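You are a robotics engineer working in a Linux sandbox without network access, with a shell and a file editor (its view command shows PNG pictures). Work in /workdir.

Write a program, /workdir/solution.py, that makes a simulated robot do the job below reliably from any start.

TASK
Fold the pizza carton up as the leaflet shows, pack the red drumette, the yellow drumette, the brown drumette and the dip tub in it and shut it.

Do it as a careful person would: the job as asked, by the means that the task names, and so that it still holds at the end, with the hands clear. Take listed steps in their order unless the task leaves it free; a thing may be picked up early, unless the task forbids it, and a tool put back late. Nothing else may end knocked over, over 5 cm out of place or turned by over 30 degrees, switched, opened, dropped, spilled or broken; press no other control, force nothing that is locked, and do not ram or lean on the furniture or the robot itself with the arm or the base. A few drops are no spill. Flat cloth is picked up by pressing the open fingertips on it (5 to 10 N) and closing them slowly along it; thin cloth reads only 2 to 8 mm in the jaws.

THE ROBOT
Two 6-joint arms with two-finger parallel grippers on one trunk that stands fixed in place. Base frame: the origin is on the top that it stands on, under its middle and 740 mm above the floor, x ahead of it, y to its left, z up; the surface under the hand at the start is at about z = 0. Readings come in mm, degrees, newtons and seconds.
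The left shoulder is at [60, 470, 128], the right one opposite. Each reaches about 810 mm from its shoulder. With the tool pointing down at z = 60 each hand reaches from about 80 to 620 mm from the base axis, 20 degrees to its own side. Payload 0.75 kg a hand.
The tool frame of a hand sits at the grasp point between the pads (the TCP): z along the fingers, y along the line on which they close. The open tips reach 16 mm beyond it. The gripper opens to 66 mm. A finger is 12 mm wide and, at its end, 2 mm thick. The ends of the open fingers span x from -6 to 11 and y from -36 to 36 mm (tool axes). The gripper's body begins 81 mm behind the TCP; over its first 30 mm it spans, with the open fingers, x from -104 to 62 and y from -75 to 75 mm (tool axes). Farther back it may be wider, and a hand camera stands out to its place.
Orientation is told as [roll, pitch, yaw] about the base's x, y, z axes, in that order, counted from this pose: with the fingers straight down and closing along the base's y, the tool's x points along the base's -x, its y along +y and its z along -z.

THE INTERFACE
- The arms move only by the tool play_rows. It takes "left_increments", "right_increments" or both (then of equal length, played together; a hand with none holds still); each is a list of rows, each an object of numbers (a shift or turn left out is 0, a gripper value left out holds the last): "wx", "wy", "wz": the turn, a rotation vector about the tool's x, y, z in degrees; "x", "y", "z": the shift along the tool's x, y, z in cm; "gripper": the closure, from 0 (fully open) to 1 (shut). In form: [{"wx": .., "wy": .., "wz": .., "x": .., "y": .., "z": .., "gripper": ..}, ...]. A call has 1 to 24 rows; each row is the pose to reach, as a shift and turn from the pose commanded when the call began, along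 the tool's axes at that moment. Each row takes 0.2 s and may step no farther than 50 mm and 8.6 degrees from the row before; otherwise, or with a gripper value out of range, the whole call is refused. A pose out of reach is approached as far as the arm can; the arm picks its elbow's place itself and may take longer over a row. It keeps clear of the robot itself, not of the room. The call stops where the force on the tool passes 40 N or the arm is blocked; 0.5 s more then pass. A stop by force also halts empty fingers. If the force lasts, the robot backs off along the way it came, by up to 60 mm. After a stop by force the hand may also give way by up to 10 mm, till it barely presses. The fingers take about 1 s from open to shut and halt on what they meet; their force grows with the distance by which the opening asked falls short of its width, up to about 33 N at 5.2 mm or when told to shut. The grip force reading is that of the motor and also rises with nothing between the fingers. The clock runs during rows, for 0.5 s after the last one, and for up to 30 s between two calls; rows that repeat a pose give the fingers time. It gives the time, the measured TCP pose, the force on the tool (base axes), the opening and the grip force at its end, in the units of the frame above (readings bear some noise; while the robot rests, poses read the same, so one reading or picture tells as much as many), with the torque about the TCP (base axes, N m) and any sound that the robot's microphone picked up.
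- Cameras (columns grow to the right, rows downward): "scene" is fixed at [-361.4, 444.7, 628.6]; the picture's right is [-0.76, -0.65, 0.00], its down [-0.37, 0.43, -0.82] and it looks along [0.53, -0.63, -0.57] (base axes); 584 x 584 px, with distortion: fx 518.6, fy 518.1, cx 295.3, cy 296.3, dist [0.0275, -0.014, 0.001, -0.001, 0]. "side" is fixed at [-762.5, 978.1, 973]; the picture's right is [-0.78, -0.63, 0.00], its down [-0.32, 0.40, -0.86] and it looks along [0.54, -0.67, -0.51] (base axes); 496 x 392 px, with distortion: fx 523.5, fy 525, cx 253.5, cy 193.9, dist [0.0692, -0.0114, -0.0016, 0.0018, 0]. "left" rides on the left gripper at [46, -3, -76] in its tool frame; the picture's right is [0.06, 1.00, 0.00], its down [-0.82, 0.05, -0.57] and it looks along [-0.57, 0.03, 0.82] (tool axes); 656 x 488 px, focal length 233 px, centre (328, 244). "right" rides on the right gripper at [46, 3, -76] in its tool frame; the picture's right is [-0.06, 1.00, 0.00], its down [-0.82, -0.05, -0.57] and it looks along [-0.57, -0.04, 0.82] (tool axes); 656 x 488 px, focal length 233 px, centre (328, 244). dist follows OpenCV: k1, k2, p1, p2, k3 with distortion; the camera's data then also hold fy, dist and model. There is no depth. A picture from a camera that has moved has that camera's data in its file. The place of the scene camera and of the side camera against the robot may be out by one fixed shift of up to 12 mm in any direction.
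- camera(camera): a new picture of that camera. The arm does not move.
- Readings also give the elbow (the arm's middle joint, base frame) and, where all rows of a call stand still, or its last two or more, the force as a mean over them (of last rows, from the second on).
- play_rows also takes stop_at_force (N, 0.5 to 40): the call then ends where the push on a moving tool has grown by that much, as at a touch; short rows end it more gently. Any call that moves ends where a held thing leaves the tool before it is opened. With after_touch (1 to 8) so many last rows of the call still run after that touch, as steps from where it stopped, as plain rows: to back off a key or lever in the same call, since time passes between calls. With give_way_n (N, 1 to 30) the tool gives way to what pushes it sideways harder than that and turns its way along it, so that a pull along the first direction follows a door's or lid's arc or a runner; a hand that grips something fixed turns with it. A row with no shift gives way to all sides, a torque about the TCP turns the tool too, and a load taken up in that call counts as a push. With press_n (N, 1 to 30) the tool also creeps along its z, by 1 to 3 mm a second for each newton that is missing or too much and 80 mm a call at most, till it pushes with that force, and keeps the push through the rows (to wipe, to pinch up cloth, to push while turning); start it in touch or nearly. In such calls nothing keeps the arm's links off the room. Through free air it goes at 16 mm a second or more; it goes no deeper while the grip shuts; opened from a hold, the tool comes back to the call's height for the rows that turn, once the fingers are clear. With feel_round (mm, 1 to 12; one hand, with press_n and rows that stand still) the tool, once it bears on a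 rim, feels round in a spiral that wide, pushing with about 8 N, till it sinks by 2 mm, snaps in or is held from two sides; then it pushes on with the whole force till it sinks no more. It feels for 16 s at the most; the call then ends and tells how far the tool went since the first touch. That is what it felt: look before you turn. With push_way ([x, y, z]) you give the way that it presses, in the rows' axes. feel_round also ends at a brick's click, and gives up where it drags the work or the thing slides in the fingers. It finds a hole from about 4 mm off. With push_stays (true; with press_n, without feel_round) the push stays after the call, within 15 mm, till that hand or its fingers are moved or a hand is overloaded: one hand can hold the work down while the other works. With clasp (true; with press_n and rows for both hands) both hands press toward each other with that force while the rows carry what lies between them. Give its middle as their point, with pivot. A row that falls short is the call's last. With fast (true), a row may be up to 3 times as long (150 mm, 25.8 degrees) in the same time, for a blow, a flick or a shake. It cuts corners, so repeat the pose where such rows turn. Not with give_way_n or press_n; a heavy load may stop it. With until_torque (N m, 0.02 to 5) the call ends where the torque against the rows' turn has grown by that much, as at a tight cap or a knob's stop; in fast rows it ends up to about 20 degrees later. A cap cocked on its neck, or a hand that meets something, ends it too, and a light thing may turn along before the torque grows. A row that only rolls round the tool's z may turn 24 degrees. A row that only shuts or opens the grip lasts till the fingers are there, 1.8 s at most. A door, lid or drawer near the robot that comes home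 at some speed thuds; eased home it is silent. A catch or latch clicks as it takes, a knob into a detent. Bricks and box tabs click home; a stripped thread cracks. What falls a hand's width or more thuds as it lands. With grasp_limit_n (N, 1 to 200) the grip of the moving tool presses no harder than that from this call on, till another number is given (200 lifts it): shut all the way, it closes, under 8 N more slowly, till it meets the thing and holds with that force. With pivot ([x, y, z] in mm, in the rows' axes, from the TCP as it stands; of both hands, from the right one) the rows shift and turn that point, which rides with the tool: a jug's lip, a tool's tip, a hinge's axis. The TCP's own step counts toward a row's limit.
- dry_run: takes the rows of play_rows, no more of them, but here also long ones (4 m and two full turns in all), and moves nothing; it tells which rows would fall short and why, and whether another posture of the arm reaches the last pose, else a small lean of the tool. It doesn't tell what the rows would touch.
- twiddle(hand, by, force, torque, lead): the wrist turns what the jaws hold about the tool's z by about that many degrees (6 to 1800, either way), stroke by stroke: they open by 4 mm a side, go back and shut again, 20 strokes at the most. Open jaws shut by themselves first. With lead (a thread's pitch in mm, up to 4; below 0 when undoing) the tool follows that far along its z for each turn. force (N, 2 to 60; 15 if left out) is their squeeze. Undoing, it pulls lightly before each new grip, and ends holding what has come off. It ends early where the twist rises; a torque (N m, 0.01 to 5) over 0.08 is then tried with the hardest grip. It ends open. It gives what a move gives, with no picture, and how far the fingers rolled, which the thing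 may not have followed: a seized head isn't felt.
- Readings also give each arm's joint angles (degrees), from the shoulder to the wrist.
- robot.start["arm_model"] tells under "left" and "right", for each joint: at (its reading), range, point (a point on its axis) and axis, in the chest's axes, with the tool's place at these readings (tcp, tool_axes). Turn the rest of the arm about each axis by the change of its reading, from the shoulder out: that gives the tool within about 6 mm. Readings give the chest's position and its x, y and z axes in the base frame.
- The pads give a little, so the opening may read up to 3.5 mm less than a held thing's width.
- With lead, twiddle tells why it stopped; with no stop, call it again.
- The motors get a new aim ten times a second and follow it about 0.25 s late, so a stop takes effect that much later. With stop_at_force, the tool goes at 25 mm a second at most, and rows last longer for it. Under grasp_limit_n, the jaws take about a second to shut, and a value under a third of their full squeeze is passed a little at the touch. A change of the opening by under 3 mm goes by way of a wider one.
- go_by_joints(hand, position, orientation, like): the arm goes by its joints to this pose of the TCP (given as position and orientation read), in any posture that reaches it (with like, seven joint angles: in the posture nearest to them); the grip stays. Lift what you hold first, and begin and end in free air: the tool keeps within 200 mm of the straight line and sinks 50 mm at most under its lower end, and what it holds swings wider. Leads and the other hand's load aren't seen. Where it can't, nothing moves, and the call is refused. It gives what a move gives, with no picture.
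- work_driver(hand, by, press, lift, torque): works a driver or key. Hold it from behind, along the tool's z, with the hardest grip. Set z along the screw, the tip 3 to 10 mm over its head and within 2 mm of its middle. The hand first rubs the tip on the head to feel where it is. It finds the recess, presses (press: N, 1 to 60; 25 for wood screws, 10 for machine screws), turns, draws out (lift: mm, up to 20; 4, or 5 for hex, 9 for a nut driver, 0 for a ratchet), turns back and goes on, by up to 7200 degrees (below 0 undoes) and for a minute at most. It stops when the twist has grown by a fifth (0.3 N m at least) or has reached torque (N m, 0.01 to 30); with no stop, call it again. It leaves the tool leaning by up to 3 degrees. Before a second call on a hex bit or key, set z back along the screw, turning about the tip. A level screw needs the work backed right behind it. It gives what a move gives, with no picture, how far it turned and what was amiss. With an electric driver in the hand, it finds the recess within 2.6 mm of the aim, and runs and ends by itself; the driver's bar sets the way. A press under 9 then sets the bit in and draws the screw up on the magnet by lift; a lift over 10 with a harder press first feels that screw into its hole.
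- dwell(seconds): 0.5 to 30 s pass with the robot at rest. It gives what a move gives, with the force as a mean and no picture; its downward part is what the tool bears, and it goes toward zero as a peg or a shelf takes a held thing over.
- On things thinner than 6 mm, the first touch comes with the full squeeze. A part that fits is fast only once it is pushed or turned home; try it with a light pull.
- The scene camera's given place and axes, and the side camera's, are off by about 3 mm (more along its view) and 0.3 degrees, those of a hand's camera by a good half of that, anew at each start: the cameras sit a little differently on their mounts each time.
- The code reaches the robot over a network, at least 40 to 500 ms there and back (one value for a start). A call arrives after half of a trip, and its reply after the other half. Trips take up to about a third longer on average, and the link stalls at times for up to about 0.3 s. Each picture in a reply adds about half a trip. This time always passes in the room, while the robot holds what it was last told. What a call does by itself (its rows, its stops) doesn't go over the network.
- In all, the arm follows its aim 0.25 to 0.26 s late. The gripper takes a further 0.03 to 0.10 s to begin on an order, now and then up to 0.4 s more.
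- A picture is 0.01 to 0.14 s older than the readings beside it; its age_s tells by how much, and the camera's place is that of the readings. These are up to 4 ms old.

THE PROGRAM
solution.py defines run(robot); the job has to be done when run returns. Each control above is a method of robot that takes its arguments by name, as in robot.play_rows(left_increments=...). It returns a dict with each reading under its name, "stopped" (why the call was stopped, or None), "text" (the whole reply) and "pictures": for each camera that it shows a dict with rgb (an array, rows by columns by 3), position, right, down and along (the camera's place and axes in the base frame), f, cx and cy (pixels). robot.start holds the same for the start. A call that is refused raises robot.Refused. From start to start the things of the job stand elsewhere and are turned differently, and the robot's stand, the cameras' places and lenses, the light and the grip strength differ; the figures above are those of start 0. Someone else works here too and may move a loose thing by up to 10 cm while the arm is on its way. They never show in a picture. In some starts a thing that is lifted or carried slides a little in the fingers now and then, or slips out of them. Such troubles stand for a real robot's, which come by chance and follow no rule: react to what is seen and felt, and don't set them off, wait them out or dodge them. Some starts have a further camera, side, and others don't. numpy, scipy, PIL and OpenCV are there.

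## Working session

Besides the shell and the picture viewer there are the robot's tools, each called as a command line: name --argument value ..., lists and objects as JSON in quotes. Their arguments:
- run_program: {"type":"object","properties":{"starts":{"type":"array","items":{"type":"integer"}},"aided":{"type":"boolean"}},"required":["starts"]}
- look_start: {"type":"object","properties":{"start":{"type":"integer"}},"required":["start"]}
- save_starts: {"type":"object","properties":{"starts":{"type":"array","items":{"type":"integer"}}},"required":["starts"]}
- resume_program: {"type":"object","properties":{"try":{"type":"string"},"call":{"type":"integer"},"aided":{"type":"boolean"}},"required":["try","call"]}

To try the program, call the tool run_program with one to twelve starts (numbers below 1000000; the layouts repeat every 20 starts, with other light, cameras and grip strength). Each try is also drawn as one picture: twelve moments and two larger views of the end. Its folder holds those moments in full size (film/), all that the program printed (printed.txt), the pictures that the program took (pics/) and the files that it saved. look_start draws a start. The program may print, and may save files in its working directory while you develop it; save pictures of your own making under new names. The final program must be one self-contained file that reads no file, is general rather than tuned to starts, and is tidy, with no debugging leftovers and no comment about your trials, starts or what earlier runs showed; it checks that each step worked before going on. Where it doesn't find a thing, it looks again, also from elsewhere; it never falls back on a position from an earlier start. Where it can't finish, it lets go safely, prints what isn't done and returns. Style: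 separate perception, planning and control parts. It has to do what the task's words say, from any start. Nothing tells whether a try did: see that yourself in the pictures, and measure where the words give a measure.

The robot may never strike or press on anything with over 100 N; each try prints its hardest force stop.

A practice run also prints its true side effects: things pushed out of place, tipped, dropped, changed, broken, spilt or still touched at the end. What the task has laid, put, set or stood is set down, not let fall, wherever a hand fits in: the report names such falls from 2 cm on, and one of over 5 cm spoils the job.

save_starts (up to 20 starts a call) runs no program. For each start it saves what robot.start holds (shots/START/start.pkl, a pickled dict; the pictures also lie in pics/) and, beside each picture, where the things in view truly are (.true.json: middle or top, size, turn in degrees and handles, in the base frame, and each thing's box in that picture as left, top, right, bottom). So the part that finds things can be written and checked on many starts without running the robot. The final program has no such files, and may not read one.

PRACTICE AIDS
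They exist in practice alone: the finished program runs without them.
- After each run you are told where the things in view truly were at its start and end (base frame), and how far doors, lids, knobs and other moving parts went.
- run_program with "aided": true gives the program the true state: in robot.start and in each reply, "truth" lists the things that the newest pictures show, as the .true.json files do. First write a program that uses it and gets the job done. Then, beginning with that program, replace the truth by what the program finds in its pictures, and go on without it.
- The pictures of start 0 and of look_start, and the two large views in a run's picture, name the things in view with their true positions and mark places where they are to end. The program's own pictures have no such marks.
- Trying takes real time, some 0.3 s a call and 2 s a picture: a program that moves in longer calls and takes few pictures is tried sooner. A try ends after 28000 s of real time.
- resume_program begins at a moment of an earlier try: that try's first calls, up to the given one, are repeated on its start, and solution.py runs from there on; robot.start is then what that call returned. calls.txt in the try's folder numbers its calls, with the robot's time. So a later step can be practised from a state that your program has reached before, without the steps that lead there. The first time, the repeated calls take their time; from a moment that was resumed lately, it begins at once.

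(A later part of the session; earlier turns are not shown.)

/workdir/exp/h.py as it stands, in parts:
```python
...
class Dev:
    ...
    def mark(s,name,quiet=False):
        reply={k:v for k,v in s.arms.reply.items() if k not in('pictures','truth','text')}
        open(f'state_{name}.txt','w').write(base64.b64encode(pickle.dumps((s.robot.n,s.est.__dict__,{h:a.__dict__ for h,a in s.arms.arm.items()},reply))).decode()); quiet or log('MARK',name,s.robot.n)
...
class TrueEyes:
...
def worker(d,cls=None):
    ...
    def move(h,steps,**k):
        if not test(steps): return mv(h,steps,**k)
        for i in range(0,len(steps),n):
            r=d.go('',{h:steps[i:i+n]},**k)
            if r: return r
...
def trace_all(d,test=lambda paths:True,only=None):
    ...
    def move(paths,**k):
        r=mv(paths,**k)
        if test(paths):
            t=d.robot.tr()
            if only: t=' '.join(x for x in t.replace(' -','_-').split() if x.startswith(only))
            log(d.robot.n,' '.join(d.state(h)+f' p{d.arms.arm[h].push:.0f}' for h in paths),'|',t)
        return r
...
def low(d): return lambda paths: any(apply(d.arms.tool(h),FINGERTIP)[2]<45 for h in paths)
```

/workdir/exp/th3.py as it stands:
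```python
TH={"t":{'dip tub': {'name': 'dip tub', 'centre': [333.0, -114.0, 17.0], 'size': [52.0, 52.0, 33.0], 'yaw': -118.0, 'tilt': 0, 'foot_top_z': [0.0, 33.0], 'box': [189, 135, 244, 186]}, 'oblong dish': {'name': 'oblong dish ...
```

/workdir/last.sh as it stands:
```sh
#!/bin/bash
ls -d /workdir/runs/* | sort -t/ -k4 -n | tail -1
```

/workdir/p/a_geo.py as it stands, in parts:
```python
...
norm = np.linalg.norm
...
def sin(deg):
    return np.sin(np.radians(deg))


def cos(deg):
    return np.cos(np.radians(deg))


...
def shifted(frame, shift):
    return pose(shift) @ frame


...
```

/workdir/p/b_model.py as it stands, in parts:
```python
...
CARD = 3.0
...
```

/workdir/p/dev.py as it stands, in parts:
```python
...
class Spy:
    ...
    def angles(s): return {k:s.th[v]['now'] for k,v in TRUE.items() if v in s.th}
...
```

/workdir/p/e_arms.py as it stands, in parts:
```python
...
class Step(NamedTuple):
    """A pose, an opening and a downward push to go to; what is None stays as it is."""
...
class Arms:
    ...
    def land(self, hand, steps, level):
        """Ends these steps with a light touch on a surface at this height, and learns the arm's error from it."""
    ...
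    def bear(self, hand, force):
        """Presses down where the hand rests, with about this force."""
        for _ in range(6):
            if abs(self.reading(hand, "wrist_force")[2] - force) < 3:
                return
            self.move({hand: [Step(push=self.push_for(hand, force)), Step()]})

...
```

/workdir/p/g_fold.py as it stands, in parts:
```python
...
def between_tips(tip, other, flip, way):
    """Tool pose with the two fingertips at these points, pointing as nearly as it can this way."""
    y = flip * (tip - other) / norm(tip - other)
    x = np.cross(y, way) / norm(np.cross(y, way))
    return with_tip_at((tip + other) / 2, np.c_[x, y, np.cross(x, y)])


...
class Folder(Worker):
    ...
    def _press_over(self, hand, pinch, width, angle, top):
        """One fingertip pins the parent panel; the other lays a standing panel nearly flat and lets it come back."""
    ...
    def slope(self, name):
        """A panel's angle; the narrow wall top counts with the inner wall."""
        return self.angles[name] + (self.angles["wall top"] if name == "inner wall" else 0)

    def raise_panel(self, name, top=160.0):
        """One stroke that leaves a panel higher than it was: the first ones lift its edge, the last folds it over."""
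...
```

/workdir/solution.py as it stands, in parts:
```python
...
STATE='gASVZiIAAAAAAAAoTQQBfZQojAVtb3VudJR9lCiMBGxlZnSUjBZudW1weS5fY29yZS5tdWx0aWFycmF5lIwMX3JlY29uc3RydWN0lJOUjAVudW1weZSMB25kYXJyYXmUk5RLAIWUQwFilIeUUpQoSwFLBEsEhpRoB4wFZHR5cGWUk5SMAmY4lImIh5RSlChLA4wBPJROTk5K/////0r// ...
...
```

```bash
cd /workdir && cat p/g_fold.py p/dev.py exp/h.py exp/g8.py mk2.sh
```

```text
# ======================================================================================
# Skills: folding
# ======================================================================================

FRONT = ("front wall", "wall top", "inner wall")


class Pinch(NamedTuple):
    """A hand across a crease: one fingertip on the card inside it, one at the panel's edge."""
    frame: np.ndarray
    flip: int

    def inner(self, roll, opening, x, z=CARD):
        return self.frame @ with_tip_at([x, 0, z], turn(-Y, roll) @ pointing(90 * self.flip), self.flip * opening / 2)

    def outer(self, roll, opening, x, z=0.0):
        return self.inner(roll, -opening, x, z)


def between_tips(tip, other, flip, way):
    """Tool pose with the two fingertips at these points, pointing as nearly as it can this way."""
    y = flip * (tip - other) / norm(tip - other)
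    x = np.cross(y, way) / norm(np.cross(y, way))
    return with_tip_at((tip + other) / 2, np.c_[x, y, np.cross(x, y)])


def front_point(wall, bend, far, off):
    """The point so far along the inner wall and so far off its outer face. The wall top's crease gives first."""
    top = min(bend - min(bend / 2, 12), 88)
    return apply(panel_frames({"front wall": wall, "wall top": top, "inner wall": bend - top})["inner wall"], [0, -141.2 - far, -off])


def pinch_need(name, angles):
    """Room to raise a panel; the blank drifts inward on the way."""
    width, drift = PANEL_WIDTH[name], 10 + max(0.0, 40 - angles[name])
    alongs = {"side": (20, -20, 50, -50), "wing": (0, -25, 25), "flap": (0, -45, 45)}[name.split()[-1]]
    options = []
    for hand, flip, along in itertools.product(HANDS, (1, -1), alongs):
        frame = crease_frame(name, angles, along)
        pinch = Pinch(frame, flip)
        tools = [pinch.outer(-5, 66, width + 8, 70), pinch.outer(-5, 66, width + 8), pinch.inner(45, 45, -15),
                 pinch.inner(45, 45, -drift), astride(frame @ pose(-drift * X), flip, 142, 14)]
        options.append(fixed_to_carton(hand, tools, (flip, along), abs(along) / 3))
    points = carton_points(*({**angles, name: angle} for angle in (angles[name], 45, 90, 135)))
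    return Need(np.vstack([points, points - drift * crease_frame(name, angles)[:3, 0]]), options)


class Folder(Worker):
    """Folds the carton's panels."""

    def _pinch(self, name, option):
        flip, along = option.how
        return Pinch(self.estimate.carton @ crease_frame(name, self.angles, along), flip)

    def _meet_flat_edge(self, hand, pinch, width, opening):
        """Sets one fingertip on the card and the other against its edge, just off the table."""
        arms, arm, roll = self.arms, self.arms.arm[hand], -2.9

        def outer_height():
            return apply(arms.tool(hand), FINGERTIP - pinch.flip * arms.reading(hand, "opening") / 2 * Y)[2]

        arm.bearing = -pinch.flip
        arms.land(hand, [Step(pinch.outer(-5, arm.opening, width + 8, 12)), Step(pinch.outer(-5, opening, width + 8, 7), opening),
                         Step(pinch.outer(-5, opening, width + 8), speed=3)], 0.0)
        self.move(hand, [Step(pinch.outer(-5, opening, width - 5), push=6, speed=3)])
        table, arm.bearing = outer_height(), pinch.flip
        for _ in range(4):
            self.move(hand, [Step(pinch.inner(roll, opening, width - opening - 5), push=max(arm.push, 18), spin=1), Step()])
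            arms.bear(hand, 26)
            hover = outer_height() - table
            if 0.12 < hover < 0.7:
                break
            roll += 0.7 if hover <= 0.12 else -np.degrees((hover - 0.35) / opening)
        return roll, width - opening - 5

    def _meet_raised_edge(self, hand, pinch, width, angle, force):
        """Sets one fingertip into the crease, with the panel's edge next to the other finger."""
        arm, roll, x = self.arms.arm[hand], -1.5, -4.0
        opening = min(arm.opening - 3.5, width * (cos(angle) - 0.13 * sin(angle)) - x + 5)
        arm.bearing = pinch.flip
        self.arms.land(hand, [Step(pinch.inner(roll, arm.opening, x - 2, 14)), Step(pinch.inner(roll, opening, x, 9), opening),
                              Step(pinch.inner(roll, opening, x), speed=3)], CARD)
        self.move(hand, [Step(pinch.inner(roll, opening, x), push=0.55 * force)])
        self.arms.bear(hand, force)
        return roll, x

    def _roll_up(self, hand, pinch, roll, x, top, force):
        """Squeezes the panel's edge and rolls about the inner fingertip, then lets the panel go."""
        arms = self.arms
        self.move(hand, [Step(pinch.inner(roll, arms.arm[hand].opening - 3, x), 0), Step()], grasp_limit_n=13)
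        opening, rolls = arms.reading(hand, "opening"), np.linspace(roll, top, int(np.ceil(top / 12)) + 1)[1:]
        for roll in rolls:
            x -= 8 / len(rolls)
            self.move(hand, [Step(pinch.inner(roll, opening, x), push=arms.push_for(hand, force), spin=4)])
            before, opening = opening, arms.reading(hand, "opening")
            if opening < before - 10:
                break
        self.move(hand, [Step(push=0.4 * arms.arm[hand].push), Step(pinch.inner(roll, opening + 4, x, 6), opening + 4, 0),
                         Step(pinch.inner(roll, 66, x, 14), 66, speed=6),
                         Step(pinch.inner(0, 66, x + 10, 75))])

    def _fold_over(self, hand, pinch, x, top):
        """Shuts the fingers on a panel that stands half up and folds it over, so that it springs back less."""
        start = self.arms.arm[hand].opening
        shut = [Step(pinch.inner(-3, opening, x * opening / start, CARD + max(0, 18 - opening) * 0.8), opening - 3,
                     self.arms.arm[hand].push * (opening > 16)) for opening in np.linspace(start, 4, int(start / 5))[1:]]
        self.move(hand, shut + [Step(opening=0), Step()], grasp_limit_n=200)
        arc = [Step(astride(pinch.frame, pinch.flip, angle, 14)) for angle in np.linspace(90, top, 10)]
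        self.move(hand, arc + [Step()])
        self.move(hand, arc[::-1] + [Step(opening=26), Step(astride(pinch.frame, pinch.flip, 88, 85))])

    def _press_over(self, hand, pinch, width, angle, top):
        """One fingertip pins the parent panel; the other lays a standing panel nearly flat and lets it come back."""
        pinned, far = np.array([-width - 9, 0, CARD]), width - 9

        def step(angle, off=1.5, **how):
            outer = [far * cos(angle) + off * sin(angle), 0, CARD / 2 + far * sin(angle) - off * cos(angle)]
            return Step(pinch.frame @ between_tips(pinned, np.array(outer), pinch.flip, -Z), norm(pinned - outer), **how)

        self.arms.arm[hand].bearing = pinch.flip
        ready = step(angle, 9, speed=4)
        self.arms.land(hand, [ready._replace(pose=shifted(ready.pose, 9 * Z), speed=15), ready], CARD)
        self.arms.bear(hand, 18)
        arc = [step(between, speed=5) for between in np.linspace(angle + 10, top, 7)]
        self.move(hand, arc + [Step(), Step()], grasp_limit_n=200)
        self.move(hand, arc[::-1][1:] + [ready._replace(push=0), Step(shifted(ready.pose, 60 * Z))])

    def slope(self, name):
        """A panel's angle; the narrow wall top counts with the inner wall."""
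        return self.angles[name] + (self.angles["wall top"] if name == "inner wall" else 0)

    def raise_panel(self, name, top=160.0):
        """One stroke that leaves a panel higher than it was: the first ones lift its edge, the last folds it over."""
        need, width = pinch_need(name, self.angles), PANEL_WIDTH[name]
        option = self.prepare(need._replace(options=self.clear_of_carton(need.options, self.angles))).option
        hand = option.hand
        self.reach(hand, option.tools(self.estimate.carton)[0], 66 if self.angles[name] > 66 else min(66, width + 18))
        self.eyes.check(hand)
        pinch, angle = self._pinch(name, option), self.angles[name]
        if angle > 66:
            self._press_over(hand, pinch, width, angle, top)
            folded, drift = top, 0
        elif angle < 4:
            self._roll_up(hand, pinch, *self._meet_flat_edge(hand, pinch, width, width + 6), 23, 26)
            folded, drift = 29, 20
        elif angle < 32:
            force = 24 if angle < 15 else 18
            self._roll_up(hand, pinch, *self._meet_raised_edge(hand, pinch, width, angle, force), 45, force)
            folded, drift = angle + 51, 12
        else:
            self._fold_over(hand, pinch, self._meet_raised_edge(hand, pinch, width, angle, 14)[1], 143)
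            folded, drift = 135, 3
        self.eyes.expect(self.estimate.place - drift * pinch.frame[:3, 0], 8, 2, {name: springs_back_to(folded)})
        self.eyes.check(hand)

    def _hold_for(self, options, shapes=(), upright=False, fits=None):
        """Brings the carton to where one hand can work on it, and has the other hold it. Tells the option chosen."""
        shapes = [self.angles] + [{**self.angles, **shape} for shape in shapes]
        plan = self.prepare(Need(carton_points(*shapes), options, self.holds(upright, shapes[-1]), fits))
        self.park(plan.option.hand)
        self.take_hold(plan.helper)
        self.move(plan.helper.hand, [Step(plan.helper.tools(self.estimate.carton)[-1], push=7, speed=5, spin=3)])
        return plan.option

    def _ear_arc(self, name):
        """Fingertip points that sweep an ear in. They follow the ear with its side a little short of upright."""
        side = name.split()[0] + " side"
        crease = PANELS[name]["crease"]
        touched = (crease[:3, 3] + 43 * crease[:3, 0]) * [132 / 116, 1, 0]

        def tip(angle, off):
            return apply(panel_frames({side: max(77, self.angles[side]), name: angle})[name], touched - off * Z) - 20 * Z

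        arc = [tip(0, 30)] + [tip(angle, 8) for angle in range(0, 151, 15)]
        return np.array([arc[0] + 55 * Z, *arc, arc[-3], arc[-5], tip(70, 14), tip(70, 14) + 55 * Z])

    def fold_ear(self, name):
        """One hand holds the carton while the other sweeps the ear round, well past square."""
        option = self._hold_for([leaning_home(hand, self._ear_arc(name)[[0, 1, 5, 8, 12, 16]], yaw, lean, (yaw, lean))
                                 for hand in HANDS for yaw in (-90, -45, 0, 45, 90) for lean in (0, 20)])
        hand = option.hand
        self.reach(hand, option.tools(self.estimate.carton)[0], 0)
        self.eyes.check(hand)
        tools = leaning_home(hand, self._ear_arc(name), *option.how).tools(self.estimate.carton)
        self.move(hand, [Step(tool, speed=14) for tool in tools])
        self.let_go(OTHER[hand])
        self.eyes.expect(self.estimate.place, 3, 2, {name: 72})
        self.eyes.check(hand)

    @staticmethod
    def _front_lift(flip, along):
        """Tool poses, in the carton's frame, with which one finger gets under the front's edge, swings the front
        wall up and then creases the wall top."""
        def under(wall, bend=0.0, off=0.0):
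            slope = np.clip(0.8 * wall + 0.25 * bend + 12, 52, 100)
            _, y, z = front_point(wall, bend, 34, off + 12 * max(0.0, sin(slope - 6 - wall - bend)))
            return pinch.outer(slope - 90, 60, -86.5 - y, max(4.0, z))

        pinch = Pinch(crease_frame("front wall", {}, along), flip)
        ready = pinch.outer(-38, 60, 116, 4)
        return [shifted(ready, 50 * Z), ready, *(under(wall, min(wall / 2, 14)) for wall in range(0, 91, 10)),
                *(under(93, bend) for bend in (35, 55, 72, 86)), under(88, 60), under(65, 42), under(46, 36, 22)]

    def lift_front(self):
        """One hand holds the carton and tips it for a moment, so that the other gets a finger under the front."""
        options = [fixed_to_carton(hand, np.array(self._front_lift(flip, along))[[0, 1, 2, 6, 11, 15, 18]], (flip, along))
                   for hand in HANDS for flip in (1, -1) for along in (0, -18, 18)]
        option = self._hold_for(options, [{"front wall": 45}], upright=True)
        hand, holder = option.hand, OTHER[option.hand]
        self.reach(hand, option.tools(self.estimate.carton)[0], 60)
        self.eyes.check(hand)
        above, ready, under, *arc = self.estimate.carton @ np.array(self._front_lift(*option.how))
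        held = self.arms.goal(holder)
        self.arms.move({hand: [Step(above), Step(ready, speed=10)], holder: [Step(shifted(held, 28 * Z), push=0, speed=8)]})
        self.move(hand, [Step(under, speed=7), Step()])
        self.move(holder, [Step(shifted(held, 14 * Z), speed=8), Step(opening=10), Step(held, speed=8), Step(opening=0), Step(push=12)])
        self.move(hand, [Step(tool, speed=10) for tool in arc])
        self.rise(hand, 50)
        self.let_go(holder)
        self.eyes.expect(self.estimate.place, 6, 3, {"front wall": 46, "wall top": 33})
        self.eyes.check(hand)

    def _front_roll(self, flip, sign):
        """Steps, in the carton's frame, with which one finger rolls the inner wall over. The other first pushes
        the nearer side upright, so that its ear sinks under the wall top, and then goes round to back the front wall."""
        def step(wall, bend, far, off, lean, other=None):
            tip = front_point(wall, bend, far, off) + 62 * sign * X
            other = tip + [57 * sign, 3, -27] if other is None else np.array(other) * [sign, 1, 1]
            return Step(between_tips(tip, other, flip, turn(X, lean) @ -Z), norm(tip - other), speed=7)

        wall, bend = self.angles["front wall"], self.slope("inner wall")
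        touch = step(wall, bend, 18, 6, np.clip(70 - 0.6 * (wall + bend), 14, 38))
        return [touch._replace(pose=shifted(touch.pose, [0, -30, 50]), speed=25),
                touch._replace(pose=shifted(touch.pose, [0, -24, 0]), speed=15), touch,
                step(65, bend + 10, 16, 3, 14), step(78, 56, 16, 2, 6), step(89, 68, 18, 1, 0),
                step(89, 70, 19, 1, 0, (92, -62, 38)), step(90, 85, 24, 0, 0, (92, -60, 37)), step(90, 103, 27, 0, 0, (92, -60, 34)),
                step(90, 120, 28, 2, 0, (94, -62, 30)), step(90, 122, 28, 2, 0, (103, -82, 30)), step(90, 123, 28, 1, 0, (95, -100, 30)),
                step(90, 125, 28, 1, 0, (77, -99, 30)), step(90, 135, 33, 1, 0, (63, -93, 26)), step(90, 144, 38, 1, 0, (62, -91, 20)),
                step(90, 152, 42, 1, 0, (62, -91, 15)), step(90, 160, 44, 1, 0, (62, -92, 12))]

    def roll_front(self):
        """One hand holds a side upright; the other rolls the inner wall over the ears and squeezes its tabs home."""
        def grip(flip, sign, depth):
            return astride(crease_frame("front wall", {}, 62 * sign) @ pose(-1.5 * X), flip, 100 if depth < 20 else 90, depth)

        options = [fixed_to_carton(hand, [self._front_roll(flip, sign)[i].pose for i in (0, 1, 4, 6, 9, 11, 16)]
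                                   + [grip(flip, sign, 80)], (flip, sign)) for hand in HANDS for flip in (1, -1) for sign in (1, -1)]
        option = self._hold_for(options, upright=True, fits=lambda option, hold: hold.how == SIDES[option.how[1] > 0])
        hand, arms = option.hand, self.arms
        self.reach(hand, option.tools(self.estimate.carton)[0], 63)
        self.eyes.check(hand)
        steps = [step._replace(pose=self.estimate.carton @ step.pose) for step in self._front_roll(*option.how)]
        arms.arm[hand].bearing = option.how[0]
        self.move(hand, steps[:7] + [Step()])
        self.move(hand, [step._replace(push=6) for step in steps[7:13]])
        self.move(hand, [step._replace(push=6, speed=4) for step in steps[13:]])
        self.move(hand, [Step(self.estimate.carton @ grip(*option.how, 8), 8, 0, speed=3), Step(opening=0), Step(), Step()],
                  grasp_limit_n=200)
        self.let_go(hand)
        self.let_go(OTHER[hand])
        self.eyes.expect(self.estimate.place, 4, 2, dict.fromkeys((*FRONT, *SIDES, "left front ear", "right front ear"), 90))
        self.eyes.check(hand)

    def press_front(self):
        """Presses on the wall top till the tabs click home."""
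        option = self.prepare(Need(carton_points(self.angles), [
            fixed_to_carton(hand, [with_tip_at((x, -83, z), turn(Y, sway) @ pointing(yaw)) for z in (90, 51)], cost=abs(x) + abs(sway))
            for hand in HANDS for x in (0, -30, 30) for yaw in (90, -90) for sway in (0, -20, 20)])).option
        hand = option.hand
        self.reach(hand, option.tools(self.estimate.carton)[0], 0)
        self.eyes.check(hand)
        above, down = option.tools(self.estimate.carton)
        self.arms.arm[hand].bearing = 0
        self.move(hand, [Step(above), Step(shifted(down, 7 * Z)), Step(down, push=8, speed=3), Step()])
        self.arms.bear(hand, 29)
        self.rise(hand, 45)

    def _back_lift(self, flip, along, top):
        """Tool poses, in the carton's frame, with which one finger gets under the flap and swings the lid up by it."""
        pinch, flap = Pinch(crease_frame("back wall", {}, along), flip), self.angles["flap"]

        def under(swing, off=0.0):
            slope, lid = np.clip(0.5 * swing + 50, 52, 100), max(min(swing / 4, 10), swing - 91)
            shape = {"back wall": swing - lid, "lid": lid, "flap": flap + min(swing, 6)}
            off += 18 * max(0.0, sin(slope - 6 - swing - flap))
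            _, y, z = apply(panel_frames(shape)["flap"], [0, 316, -off])
            return pinch.outer(slope - 90, 56, y - 86.5, max(4.0, z))

        ready, rest = shifted(under(0), 24 * Y), springs_back_to(90) + springs_back_to(top - 90)
        return [shifted(ready, 50 * Z), ready, *map(under, np.linspace(0, top, 15)), *map(under, np.linspace(top, rest, 7)[1:]),
                under(rest - 4, 25)]

    def raise_back(self, top=128.0):
        """One hand holds the carton while the other swings the back wall up, and the lid a little farther."""
        options = [fixed_to_carton(hand, np.array(self._back_lift(flip, along, top))[[0, 1, 2, 6, 10, 13, 16]], (flip, along), abs(along) / 3)
                   for hand in HANDS for flip in (1, -1) for along in (0, -50, 50)]
        shapes = [{"back wall": 25}, {"back wall": 55}, {"back wall": 90}, {"back wall": 90, "lid": top - 90}]
        option = self._hold_for(options, shapes)
        hand = option.hand
        self.reach(hand, option.tools(self.estimate.carton)[0], 56)
        self.eyes.check(hand)
        self.move(hand, [Step(tool, speed=16) for tool in self.estimate.carton @ np.array(self._back_lift(*option.how, top))])
        self.rise(hand, 50)
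        self.let_go(OTHER[hand])
        self.eyes.expect(self.estimate.place, 6, 3, {"back wall": springs_back_to(90), "lid": springs_back_to(top - 90)})
        self.eyes.check(hand)

# ---------------------------------------------------------------- dev
LOG=open('log.txt','w')
def log(*a): print(*a,file=LOG,flush=True)
_print=print
def print(*a,**k):
    _print(*a,**k)
    if 'file' not in k: _print('PRINT',str(a[0])[:120],file=LOG,flush=True)
def f1(v): return '['+' '.join(f'{x:.1f}' for x in v)+']'
def f0(v): return '['+' '.join(f'{x:.0f}' for x in v)+']'
SHORT={'left side':'LS','right side':'RS','left front ear':'LFE','right front ear':'RFE','left back ear':'LBE','right back ear':'RBE','front wall':'FW','wall top':'WT','inner wall':'IW','back wall':'BW','lid':'LID','flap':'FL','left wing':'LW','right wing':'RW'}
LONG={v:k for k,v in SHORT.items()}
TRUE={k:'pizza carton '+{'flap':'lid flap','left wing':'left lid wing','right wing':'right lid wing'}.get(k,k) for k in SHORT}
class Spy:
    """robot wrapper that keeps the newest truth and counts calls"""
    def __init__(s,robot,n=0):
        s.r=robot; s.start=robot.start; s.Refused=robot.Refused; s.th={}; s.n=n; s.keep(robot.start)
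    def keep(s,r):
        s.now={t['name']:t for t in r.get('truth') or []}; s.th.update(s.now); return r
    def __getattr__(s,k):
        def call(**a):
            r=getattr(s.r,k)(**a); s.n+=1
            extra={k:str(v)[:110] for k,v in r.items() if k not in('text','truth','pictures','time_s') and not k.startswith(('left_','right_','chest','left joints','right joints','stops so','stopped in')) and v}
            extra.pop('stopped',0)
            extra.update({'T':l[:120] for l in r.get('text','').splitlines() if any(w in l.lower() for w in ('click','thud','sound','heard','crack'))})
            if extra: log('  !',s.n,extra)
            return s.keep(r)
        return call
    def angles(s): return {k:s.th[v]['now'] for k,v in TRUE.items() if v in s.th}
    def place(s):
        t=s.th['pizza carton']; p=np.array([*t['centre'][:2],t['yaw']],float)
        A=[];B=[]
        for k,v in TRUE.items():
            if v in s.now and PANELS[k]['parent']=='bottom': A.append(PANELS[k]['crease'][:2,3]); B.append(s.now[v]['pivot'][:2])
        if len(A)==4:
            A=np.array(A);B=np.array(B,float); a=A-A.mean(0); b=B-B.mean(0)
            y=atan2((a[:,0]*b[:,1]-a[:,1]*b[:,0]).sum(),(a*b).sum()); p[2]+=np.clip(wrap(y-p[2]),-.5,.5); p[:2]+=np.clip(B.mean(0)-p[:2],-.5,.5)
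        return p
    def tr(s):
        t=s.now.get('pizza carton'); o=''
        if t: o+=f"C{f0(t['centre'])} y{t['yaw']%360:.0f} "+(f"t{t['tilt']} " if t['tilt'] else '')
        return o+' '.join(f"{SHORT[k]}{s.now[v]['now']:.0f}" for k,v in TRUE.items() if v in s.now and abs(s.now[v]['now'])>1.5)
import pickle,base64
class Dev:
    def __init__(s,robot,state=None):
        s.robot=Spy(robot)
        if state is None:
            s.est=Estimate(robot.start); s.arms=Arms(s.robot,s.est); s.est.x[24:]=s.robot.place(); s.est.cov[24:,24:]=np.diag([.2,.2,.05])
        else:
            n,e,arm,reply=pickle.loads(base64.b64decode(state)); s.robot.n=n
            s.est=Estimate.__new__(Estimate); s.est.__dict__=e; s.arms=Arms.__new__(Arms); s.arms.robot=s.robot; s.arms.estimate=s.est; s.arms.reply=reply; s.arms.heard=[]; s.arms.arm={}
            for h in HANDS: s.arms.arm[h]=Arm.__new__(Arm); s.arms.arm[h].__dict__=arm[h]
    def mark(s,name,quiet=False):
        reply={k:v for k,v in s.arms.reply.items() if k not in('pictures','truth','text')}
        open(f'state_{name}.txt','w').write(base64.b64encode(pickle.dumps((s.robot.n,s.est.__dict__,{h:a.__dict__ for h,a in s.arms.arm.items()},reply))).decode()); quiet or log('MARK',name,s.robot.n)
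    def cam(s,c='scene'): return s.robot.camera(camera=c)['pictures'][c]
    def sync(s,c='scene'):
        if c: s.cam(c)
        s.est.x[24:]=s.robot.place(); s.est.angles.update(s.robot.angles()); log(s.robot.n,'sync',s.robot.tr())
    def look(s,h):
        pic=s.cam(h); e=s.est; q=joints_for(h,read_camera(pic)@inv(e.mount[h])); f=lambda x: inv(e.camera(h,q,x))@flat_pose(x[24:])
        T=f(e.x); about=inv(e.mount[h])[:3,3]
        def diff(T2): D=T2@inv(T); return np.r_[apply(D,about)-about,rotvec(D[:3,:3])]
        H=np.stack([diff(f(e.x+0.01*v))/0.01 for v in np.eye(27)],1)
        T2,qual,n,info=OLD['align'](OLD['View'](pic),T,np.sqrt(np.diag(H@e.cov@H.T))+[1,1,1,.4,.4,.4],about)
        if T2 is None or qual<.3: log('look failed',qual); return
        e.update(H,diff(T2),info['cov']+np.diag([.4,.4,.4,.15,.15,.15])**2); log(s.robot.n,f'look {h} q{qual:.2f} n{n:.0f} d{f1(diff(T2))}')
    def to(s,h,T,opening=None):
        q=s.est.joints(h,T)
        if joint_margin(q)<1: raise Trouble(f'{h} no reach {q}')
        s.arms.follow(h,[T],opening)
    def state(s,h):
        Ci=inv(s.est.carton); T=s.arms.tool(h); G=s.arms.goal(h); rd=lambda k:s.arms.reading(h,k)
        return f"{h[0].upper()}{f0(apply(Ci@T,FINGERTIP))} e{f0(Ci[:3,:3]@(T[:3,3]-G[:3,3]))} F{f0(Ci[:3,:3]@rd('wrist_force'))} o{rd('opening')} g{rd('gripper_force'):.0f}"
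    def go(s,tag,paths,**k):
        r=s.arms.move(paths,**k)
        if tag: log(s.robot.n,tag,' '.join(s.state(h) for h in paths),'|',s.robot.tr())
        return r
    def up(s,h,dz=70,opening=None): s.go('',{h:[Step(push=0),Step(shifted(s.arms.goal(h),dz*Z),opening)]})
    def park(s,h):
        s.to(h,pose((300,300 if h=='left' else -380,260),pointing(0)))
def furnish(room,th):
    th={k:v for k,v in th.items() if k!="dip tub"}
    room.things={}
    for n,t in th.items():
        pl=[*t.get('centre',[0,0])[:2],t.get('yaw',0)]
        if n=='leaflet': room.things[n]=easel(pl,t['size'])
        if n=='oblong dish': room.things[n]=block(pl,(125,200,34))
        if n=='dip tub': room.things[n]=post(pl,27,34)
class TrueEyes:
    def __init__(s,d,room): s.d=d; s.room=room; s.last=None
    def check(s,hand):
        s.d.cam(); s.d.est.x[24:]=s.d.robot.place(); s.d.est.x[26]%=360; s.d.est.angles.update(s.d.robot.angles()); t=s.d.robot.tr(); furnish(s.room,s.d.robot.th)
        t=t.replace(' -','_-').split(); ch=[x for x in t if x not in (s.last or [])]
        if ch: log(s.d.robot.n,*ch)
        s.last=(s.last or [])[-60:]+ch if 0 else t+[x for x in (s.last or []) if not any(y.rstrip('-0123456789')==x.rstrip('-0123456789') for y in t)]; s.d.mark(s.d.robot.n,True)
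    def expect(s,place,mm,deg,angles={}): pass
def worker(d,cls=None):
    room=Room(); w=(cls or Folder)(d.arms,TrueEyes(d,room),room); d.robot.th={**TH.get('t',{}),**d.robot.th}; w.eyes.check('left')
    plan0=room.plan; said=[None]
    def plan(*a):
        p=plan0(*a)
        t='none' if p is None else f"{f0(p.way[-1]) if len(p.way)>1 else 'stay'} {p.option.hand} {p.option.how} {f0(apply(inv(flat_pose(p.way[-1]))@p.helper.tools(flat_pose(p.way[-1]))[1],FINGERTIP)) if p.helper else ''}"
        if t!=said[0]: log('plan',t,f'{p.ease:.2f}' if p else '')
        said[0]=t; return p
    room.plan=plan
    return w
def calibrate(d):
    C=d.est.carton
    for p,R in (((0,20,130),pointing(200,15,180)),((-40,0,90),pointing(130,10,90)),((-60,30,90),pointing(290,15,270))):
        d.to('right',C@pose(p,R)); d.look('right')
    d.park('right')
    for p,R in (((-20,-110,130),pointing(180,20,-90)),((0,-90,90),pointing(110,25,-90)),((-30,-120,90),pointing(250,15,-90))):
        d.to('left',C@pose(p,R)); d.look('left')
    d.park('left')

def trace(d,w,test,n=1):
    mv=w.move
    def move(h,steps,**k):
        if not test(steps): return mv(h,steps,**k)
        for i in range(0,len(steps),n):
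            r=d.go('',{h:steps[i:i+n]},**k)
            if r: return r
    w.move=move

def trace_all(d,test=lambda paths:True,only=None):
    mv=d.arms.move
    def move(paths,**k):
        r=mv(paths,**k)
        if test(paths):
            t=d.robot.tr()
            if only: t=' '.join(x for x in t.replace(' -','_-').split() if x.startswith(only))
            log(d.robot.n,' '.join(d.state(h)+f' p{d.arms.arm[h].push:.0f}' for h in paths),'|',t)
        return r
    d.arms.move=move
def low(d): return lambda paths: any(apply(d.arms.tool(h),FINGERTIP)[2]<45 for h in paths)
def run(robot):
    d=Dev(robot,STATE); w=worker(d); A=w.angles
    for n in ('left back ear','right back ear'): w.persist(n,lambda:A[n]>55,lambda:w.fold_ear(n),2)
    d.mark('bears')
    for n in ('left wing','right wing'): w.persist(n,lambda:A[n]>87,lambda:w.raise_panel(n),7)
    d.mark('wings')
    w.persist('flap',lambda:A['flap']>32,lambda:w.raise_panel('flap'),5)
    d.mark('flap')
    w.raise_back(); d.mark('back')
#!/bin/bash
# mk2.sh exp.py [statefile]
cd /workdir
{ cat p/a_geo.py p/b_model.py p/c_state.py p/d_plan.py p/e_arms.py p/f_move.py p/g_fold.py p/dev.py; echo "def _old():"; cat src/vis0.py src/vis1.py | sed 's/^/    /'; echo "    return locals()"; echo "OLD=_old()"; cat exp/h.py exp/th3.py
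if [ -n "$2" ]; then echo "STATE='$(cat $2)'"; else echo "STATE=None"; fi; cat $1; } > solution.py; python3 -m py_compile solution.py
```

```bash
cd /workdir; cat runs/067*/log.txt | tail -40; ls runs/067*
```

```text
261 C[119_-111 2] y52 LS89 RS89 FW89 WT90 IW90
plan [148 -126 62] right (90, 0) [92 0 26] 1.00
269 C[148_-127 y61
plan stay right (90, 0) [91 -0 26] 1.00
277 C[149_-126 y62
281 LBE73
plan [164 -156 62] left (90, 0) [-91 -55 26] 1.00
291 C[164_-157
plan stay left (90, 0) [-92 -55 26] 1.00
298 C[165_-156
302 RBE76
MARK bears 302
plan [224 -231 72] right (1, 25)  1.00
310 C[225_-231 y72 RS90
plan stay right (1, 25)  1.00
323 C[230_-218 y71 LW8
335 C[231_-216 y70 RS89 LW27
347 C[234_-210 y69 LW38
355 C[235_-209 y68 LW68
363 C[240_-199 y66
371 C[245_-189 y63 RBE75
379 C[247_-186 LW79
calls.txt
film
film.png
log.txt
pics
printed.txt
solution.py
state_261.txt
state_265.txt
state_269.txt
state_272.txt
state_277.txt
state_281.txt
state_287.txt
state_291.txt
state_294.txt
state_298.txt
state_302.txt
state_306.txt
state_310.txt
state_313.txt
state_323.txt
state_325.txt
state_335.txt
state_337.txt
state_347.txt
state_349.txt
state_355.txt
state_357.txt
state_363.txt
state_365.txt
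state_371.txt
state_373.txt
state_379.txt
state_bears.txt
```

View /workdir/start0/pics/000_scene.png

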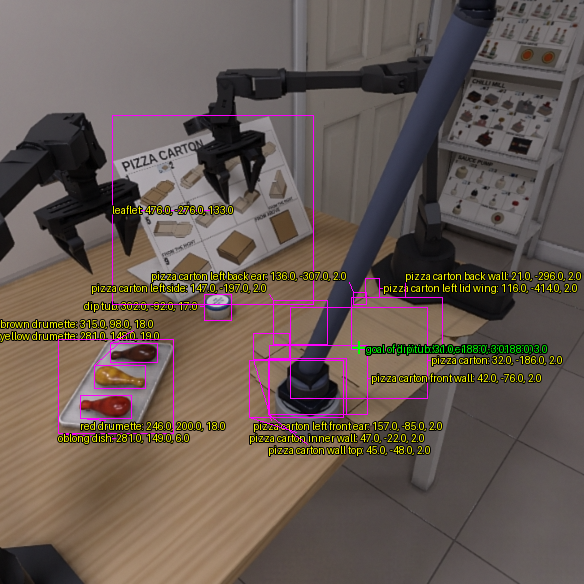

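```bash
cd /workdir && ls runs/067*/film runs/067*/pics | head -60; ls runs | tail -5
```

```text
runs/067_start3/film:
00_536s.png
01_567s.png
02_595s.png
03_626s.png
04_673s.png
05_704s.png
06_719s.png
07_753s.png
08_773s.png
09_802s.png
10_814s.png
11_827s.png

runs/067_start3/pics:
313_scene.json
313_scene.png
314_scene.json
314_scene.png
318_scene.json
318_scene.png
322_scene.json
322_scene.png
325_scene.json
325_scene.png
330_scene.json
330_scene.png
334_scene.json
334_scene.png
340_scene.json
340_scene.png
344_scene.json
344_scene.png
347_scene.json
347_scene.png
351_scene.json
351_scene.png
355_scene.json
355_scene.png
359_scene.json
359_scene.png
363_scene.json
363_scene.png
366_scene.json
366_scene.png
376_scene.json
376_scene.png
378_scene.json
378_scene.png
388_scene.json
388_scene.png
390_scene.json
390_scene.png
400_scene.json
400_scene.png
402_scene.json
402_scene.png
408_scene.json
408_scene.png
410_scene.json
063_start3
064_start3
065_start3
066_start3
067_start3
```

View /workdir/runs/067_start3/film.png

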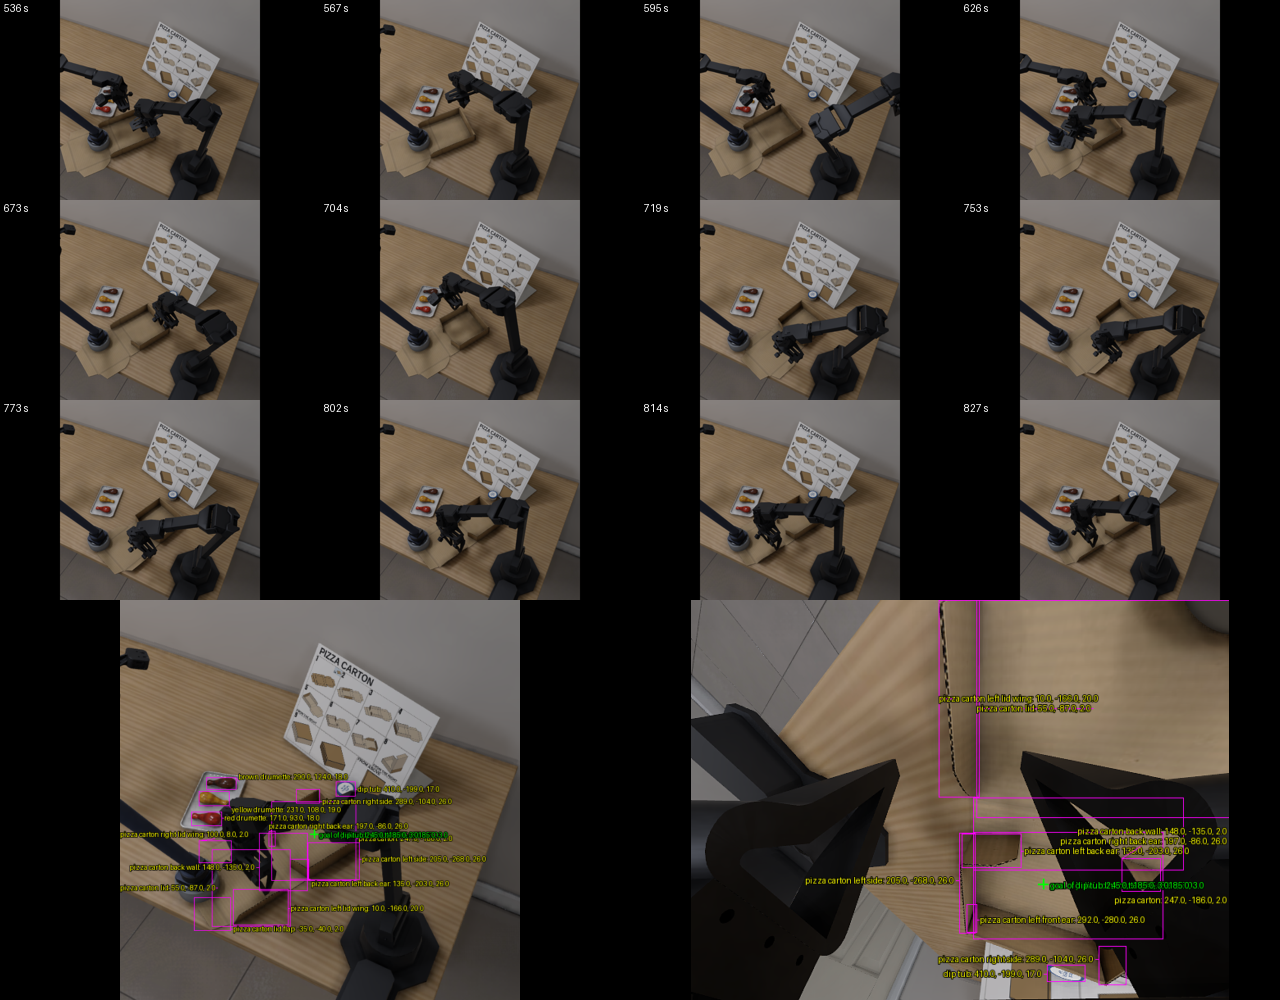

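```bash
cd /workdir && python3 - <<'E'
s=open('p/g_fold.py').read()
a=s.index("    def _press_over("); b=s.index("    def slope(")
s=s[:a]+'''    def _press_over(self, hand, pinch, top):
        """One fingertip pins the lid; the other lays a standing wing nearly flat and lets it come back."""
        pinned = np.array([-37, 0, CARD])

        def step(x, z, **how):
            outer = np.array([x, 0, z])
            return Step(pinch.frame @ between_tips(pinned, outer, pinch.flip, -Z), min(66, norm(pinned - outer)), **how)

        self.arms.arm[hand].bearing = pinch.flip
        ready = step(29, 7, speed=3)
        self.arms.land(hand, [ready._replace(pose=shifted(ready.pose, 9 * Z), speed=20), ready], CARD)
        self.arms.bear(hand, 22)
        arc = [step(22, 21), step(8, 27)] + [step(29 * cos(angle), 3 + 29 * sin(angle)) for angle in np.linspace(100, top, 5)]
        self.move(hand, arc + [Step(), Step()], grasp_limit_n=200)
        self.move(hand, arc[-2::-1] + [Step(shifted(arc[0].pose, 60 * Z), push=0)])

'''+s[b:]
s=s.replace("self._press_over(hand, pinch, width, angle, top)","self._press_over(hand, pinch, top)").replace("if angle > 66:","if angle > 55:").replace("66 if self.angles[name] > 66 else","66 if self.angles[name] > 55 else")
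open('p/g_fold.py','w').write(s)
E
cat > exp/g9.py <<'E'
def run(robot):
    d=Dev(robot,STATE); w=worker(d); A=w.angles
    trace_all(d,low(d),only=('C','y','LW','RW','LID'))
    w.raise_panel('left wing')
    d.mark('lw')
E
./mk2.sh exp/g9.py runs/067_start3/state_355.txt
```

```text
(no output)
```

resume_program --try "067_start3" --call 355 --aided true

```text
start 3: the program ran to its end; ended at 805 s after 11 calls; force stops 0; side effects: none; picture: runs/068_start3/film.png
truly, at the start (base frame, mm): pizza carton middle [135.0, -239.0, 2.0], turned 179.0 degrees; red drumette middle [171.0, 93.0, 18.0], turned 101.0 degrees; pizza carton inside top [135.0, -241.0, 3.0], turned 179.0 degrees; yellow drumette middle [231.0, 108.0, 19.0], turned -77.0 degrees; brown drumette middle [290.0, 124.0, 18.0], turned 109.0 degrees; dip tub middle [333.0, -114.0, 17.0], turned -118.0 degrees; oblong dish middle [231.0, 108.0, 6.0], turned 105.0 degrees; pizza carton left front ear middle [252.0, -128.0, 2.0], turned to -0.0 degrees (shut 90.0, open 0.0); pizza carton inner wall middle [137.0, -74.0, 2.0], turned to 0.0 degrees (shut 90.0, open 0.0); pizza carton wall top middle [136.0, -101.0, 2.0], turned to -0.0 degrees (shut 90.0, open 0.0); pizza carton front wall middle [136.0, -129.0, 2.0], turned to -0.0 degrees (shut 90.0, open 0.0); pizza carton left side middle [251.0, -240.0, 2.0], turned to 0.0 degrees (shut 90.0, open 0.0); leaflet middle [551.0, -169.0, 133.0], turned -110.0 degrees; pizza carton left back ear middle [249.0, -351.0, 2.0], turned to 0.0 degrees (shut 90.0, open 0.0); pizza carton right front ear middle [21.0, -126.0, 2.0], turned to -0.0 degrees (shut 90.0, open 0.0); pizza carton back wall middle [134.0, -350.0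, 2.0], turned to -0.0 degrees (shut 90.0, open 0.0)
truly, at the end (base frame, mm): pizza carton middle [237.0, -206.0, 2.0], turned 66.0 degrees; red drumette middle [171.0, 93.0, 18.0], turned 101.0 degrees; pizza carton inside top [236.0, -206.0, 3.0], turned 66.0 degrees; yellow drumette middle [231.0, 108.0, 19.0], turned -77.0 degrees; brown drumette middle [290.0, 124.0, 18.0], turned 109.0 degrees; dip tub middle [410.0, -199.0, 17.0], turned -18.0 degrees; pizza carton left lid wing middle [0.0, -202.0, 20.0], turned to 77.6 degrees (shut 90.0, open 0.0); pizza carton lid middle [39.0, -120.0, 2.0], turned to 0.1 degrees (shut 90.0, open 0.0); pizza carton left back ear middle [127.0, -231.0, 26.0], turned to 72.9 degrees (shut 90.0, open 0.0); pizza carton back wall middle [136.0, -162.0, 2.0], turned to -0.1 degrees (shut 90.0, open 0.0); pizza carton lid flap middle [-53.0, -80.0, 2.0], turned to 0.5 degrees (shut 90.0, open 0.0); pizza carton right back ear middle [181.0, -110.0, 26.0], turned to 75.5 degrees (shut 90.0, open 0.0); pizza carton right lid wing middle [78.0, -22.0, 2.0], turned to 1.4 degrees (shut 90.0, open 0.0); pizza carton left side middle [201.0, -291.0, 26.0], turned to 89.1 degrees (shut 90.0, open 0.0); pizza carton right side middle [274.0, -122.0, 26.0], turned to 89.3 degrees (shut 90.0, open 0.0); pizza carton left front ear middle [289.0, -297.0, 26.0], turned to 89.6 degrees (shut 90.0, open 0.0)
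truly, parts that move: pizza carton left front ear turns from 90 (shut) to 0 (open) degrees: -0 at the start, -0 to 89.6 on the way, 89.6 at the end; pizza carton inner wall turns from 90 (shut) to 0 (open) degrees: 0 at the start, 0 to 89.6 on the way, 89.6 at the end; pizza carton wall top turns from 90 (shut) to 0 (open) degrees: -0 at the start, -0 to 89.6 on the way, 89.5 at the end; pizza carton front wall turns from 90 (shut) to 0 (open) degrees: -0 at the start, -0 to 89.4 on the way, 89.4 at the end; pizza carton left side turns from 90 (shut) to 0 (open) degrees: 0 at the start, 0 to 89.3 on the way, 89.1 at the end; pizza carton left back ear turns from 90 (shut) to 0 (open) degrees: 0 at the start, -0.3 to 73.2 on the way, 72.9 at the end; pizza carton right front ear turns from 90 (shut) to 0 (open) degrees: -0 at the start, -0 to -0 on the way, -0 at the end; pizza carton back wall turns from 90 (shut) to 0 (open) degrees: -0 at the start, -0.3 to 0.1 on the way, -0.1 at the end
```

```bash
cd /workdir && cat $(./last.sh)/log.txt
```

```text
356 C[235_-209 2] y68 LS89 RS89 LBE73 RBE76 WT90 LW68
plan stay right (1, 25)  1.00
360 R[-83 207 5] e[-0 -0 -0] F[-1 0 9] o65.9 g0 p5 | C[235_-209 y68 LW68
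361 R[-83 207 5] e[-0 -0 0] F[3 3 19] o65.8 g1 p13 | C[235_-209 y68 LW68
362 R[-83 207 5] e[-0 -0 -0] F[2 1 25] o65.4 g0 p15 | C[235_-209 y68 LW68
363 R[-83 207 5] e[-0 -0 -0] F[-0 1 22] o65.4 g0 p13 | C[235_-209 y68 LW68
364 R[-57 207 9] e[-3 -0 1] F[2 -1 10] o13.9 g0 p13 | C[237_-207 y67 LW144
366 C[237_-206 y66 LW78
MARK lw 366
```

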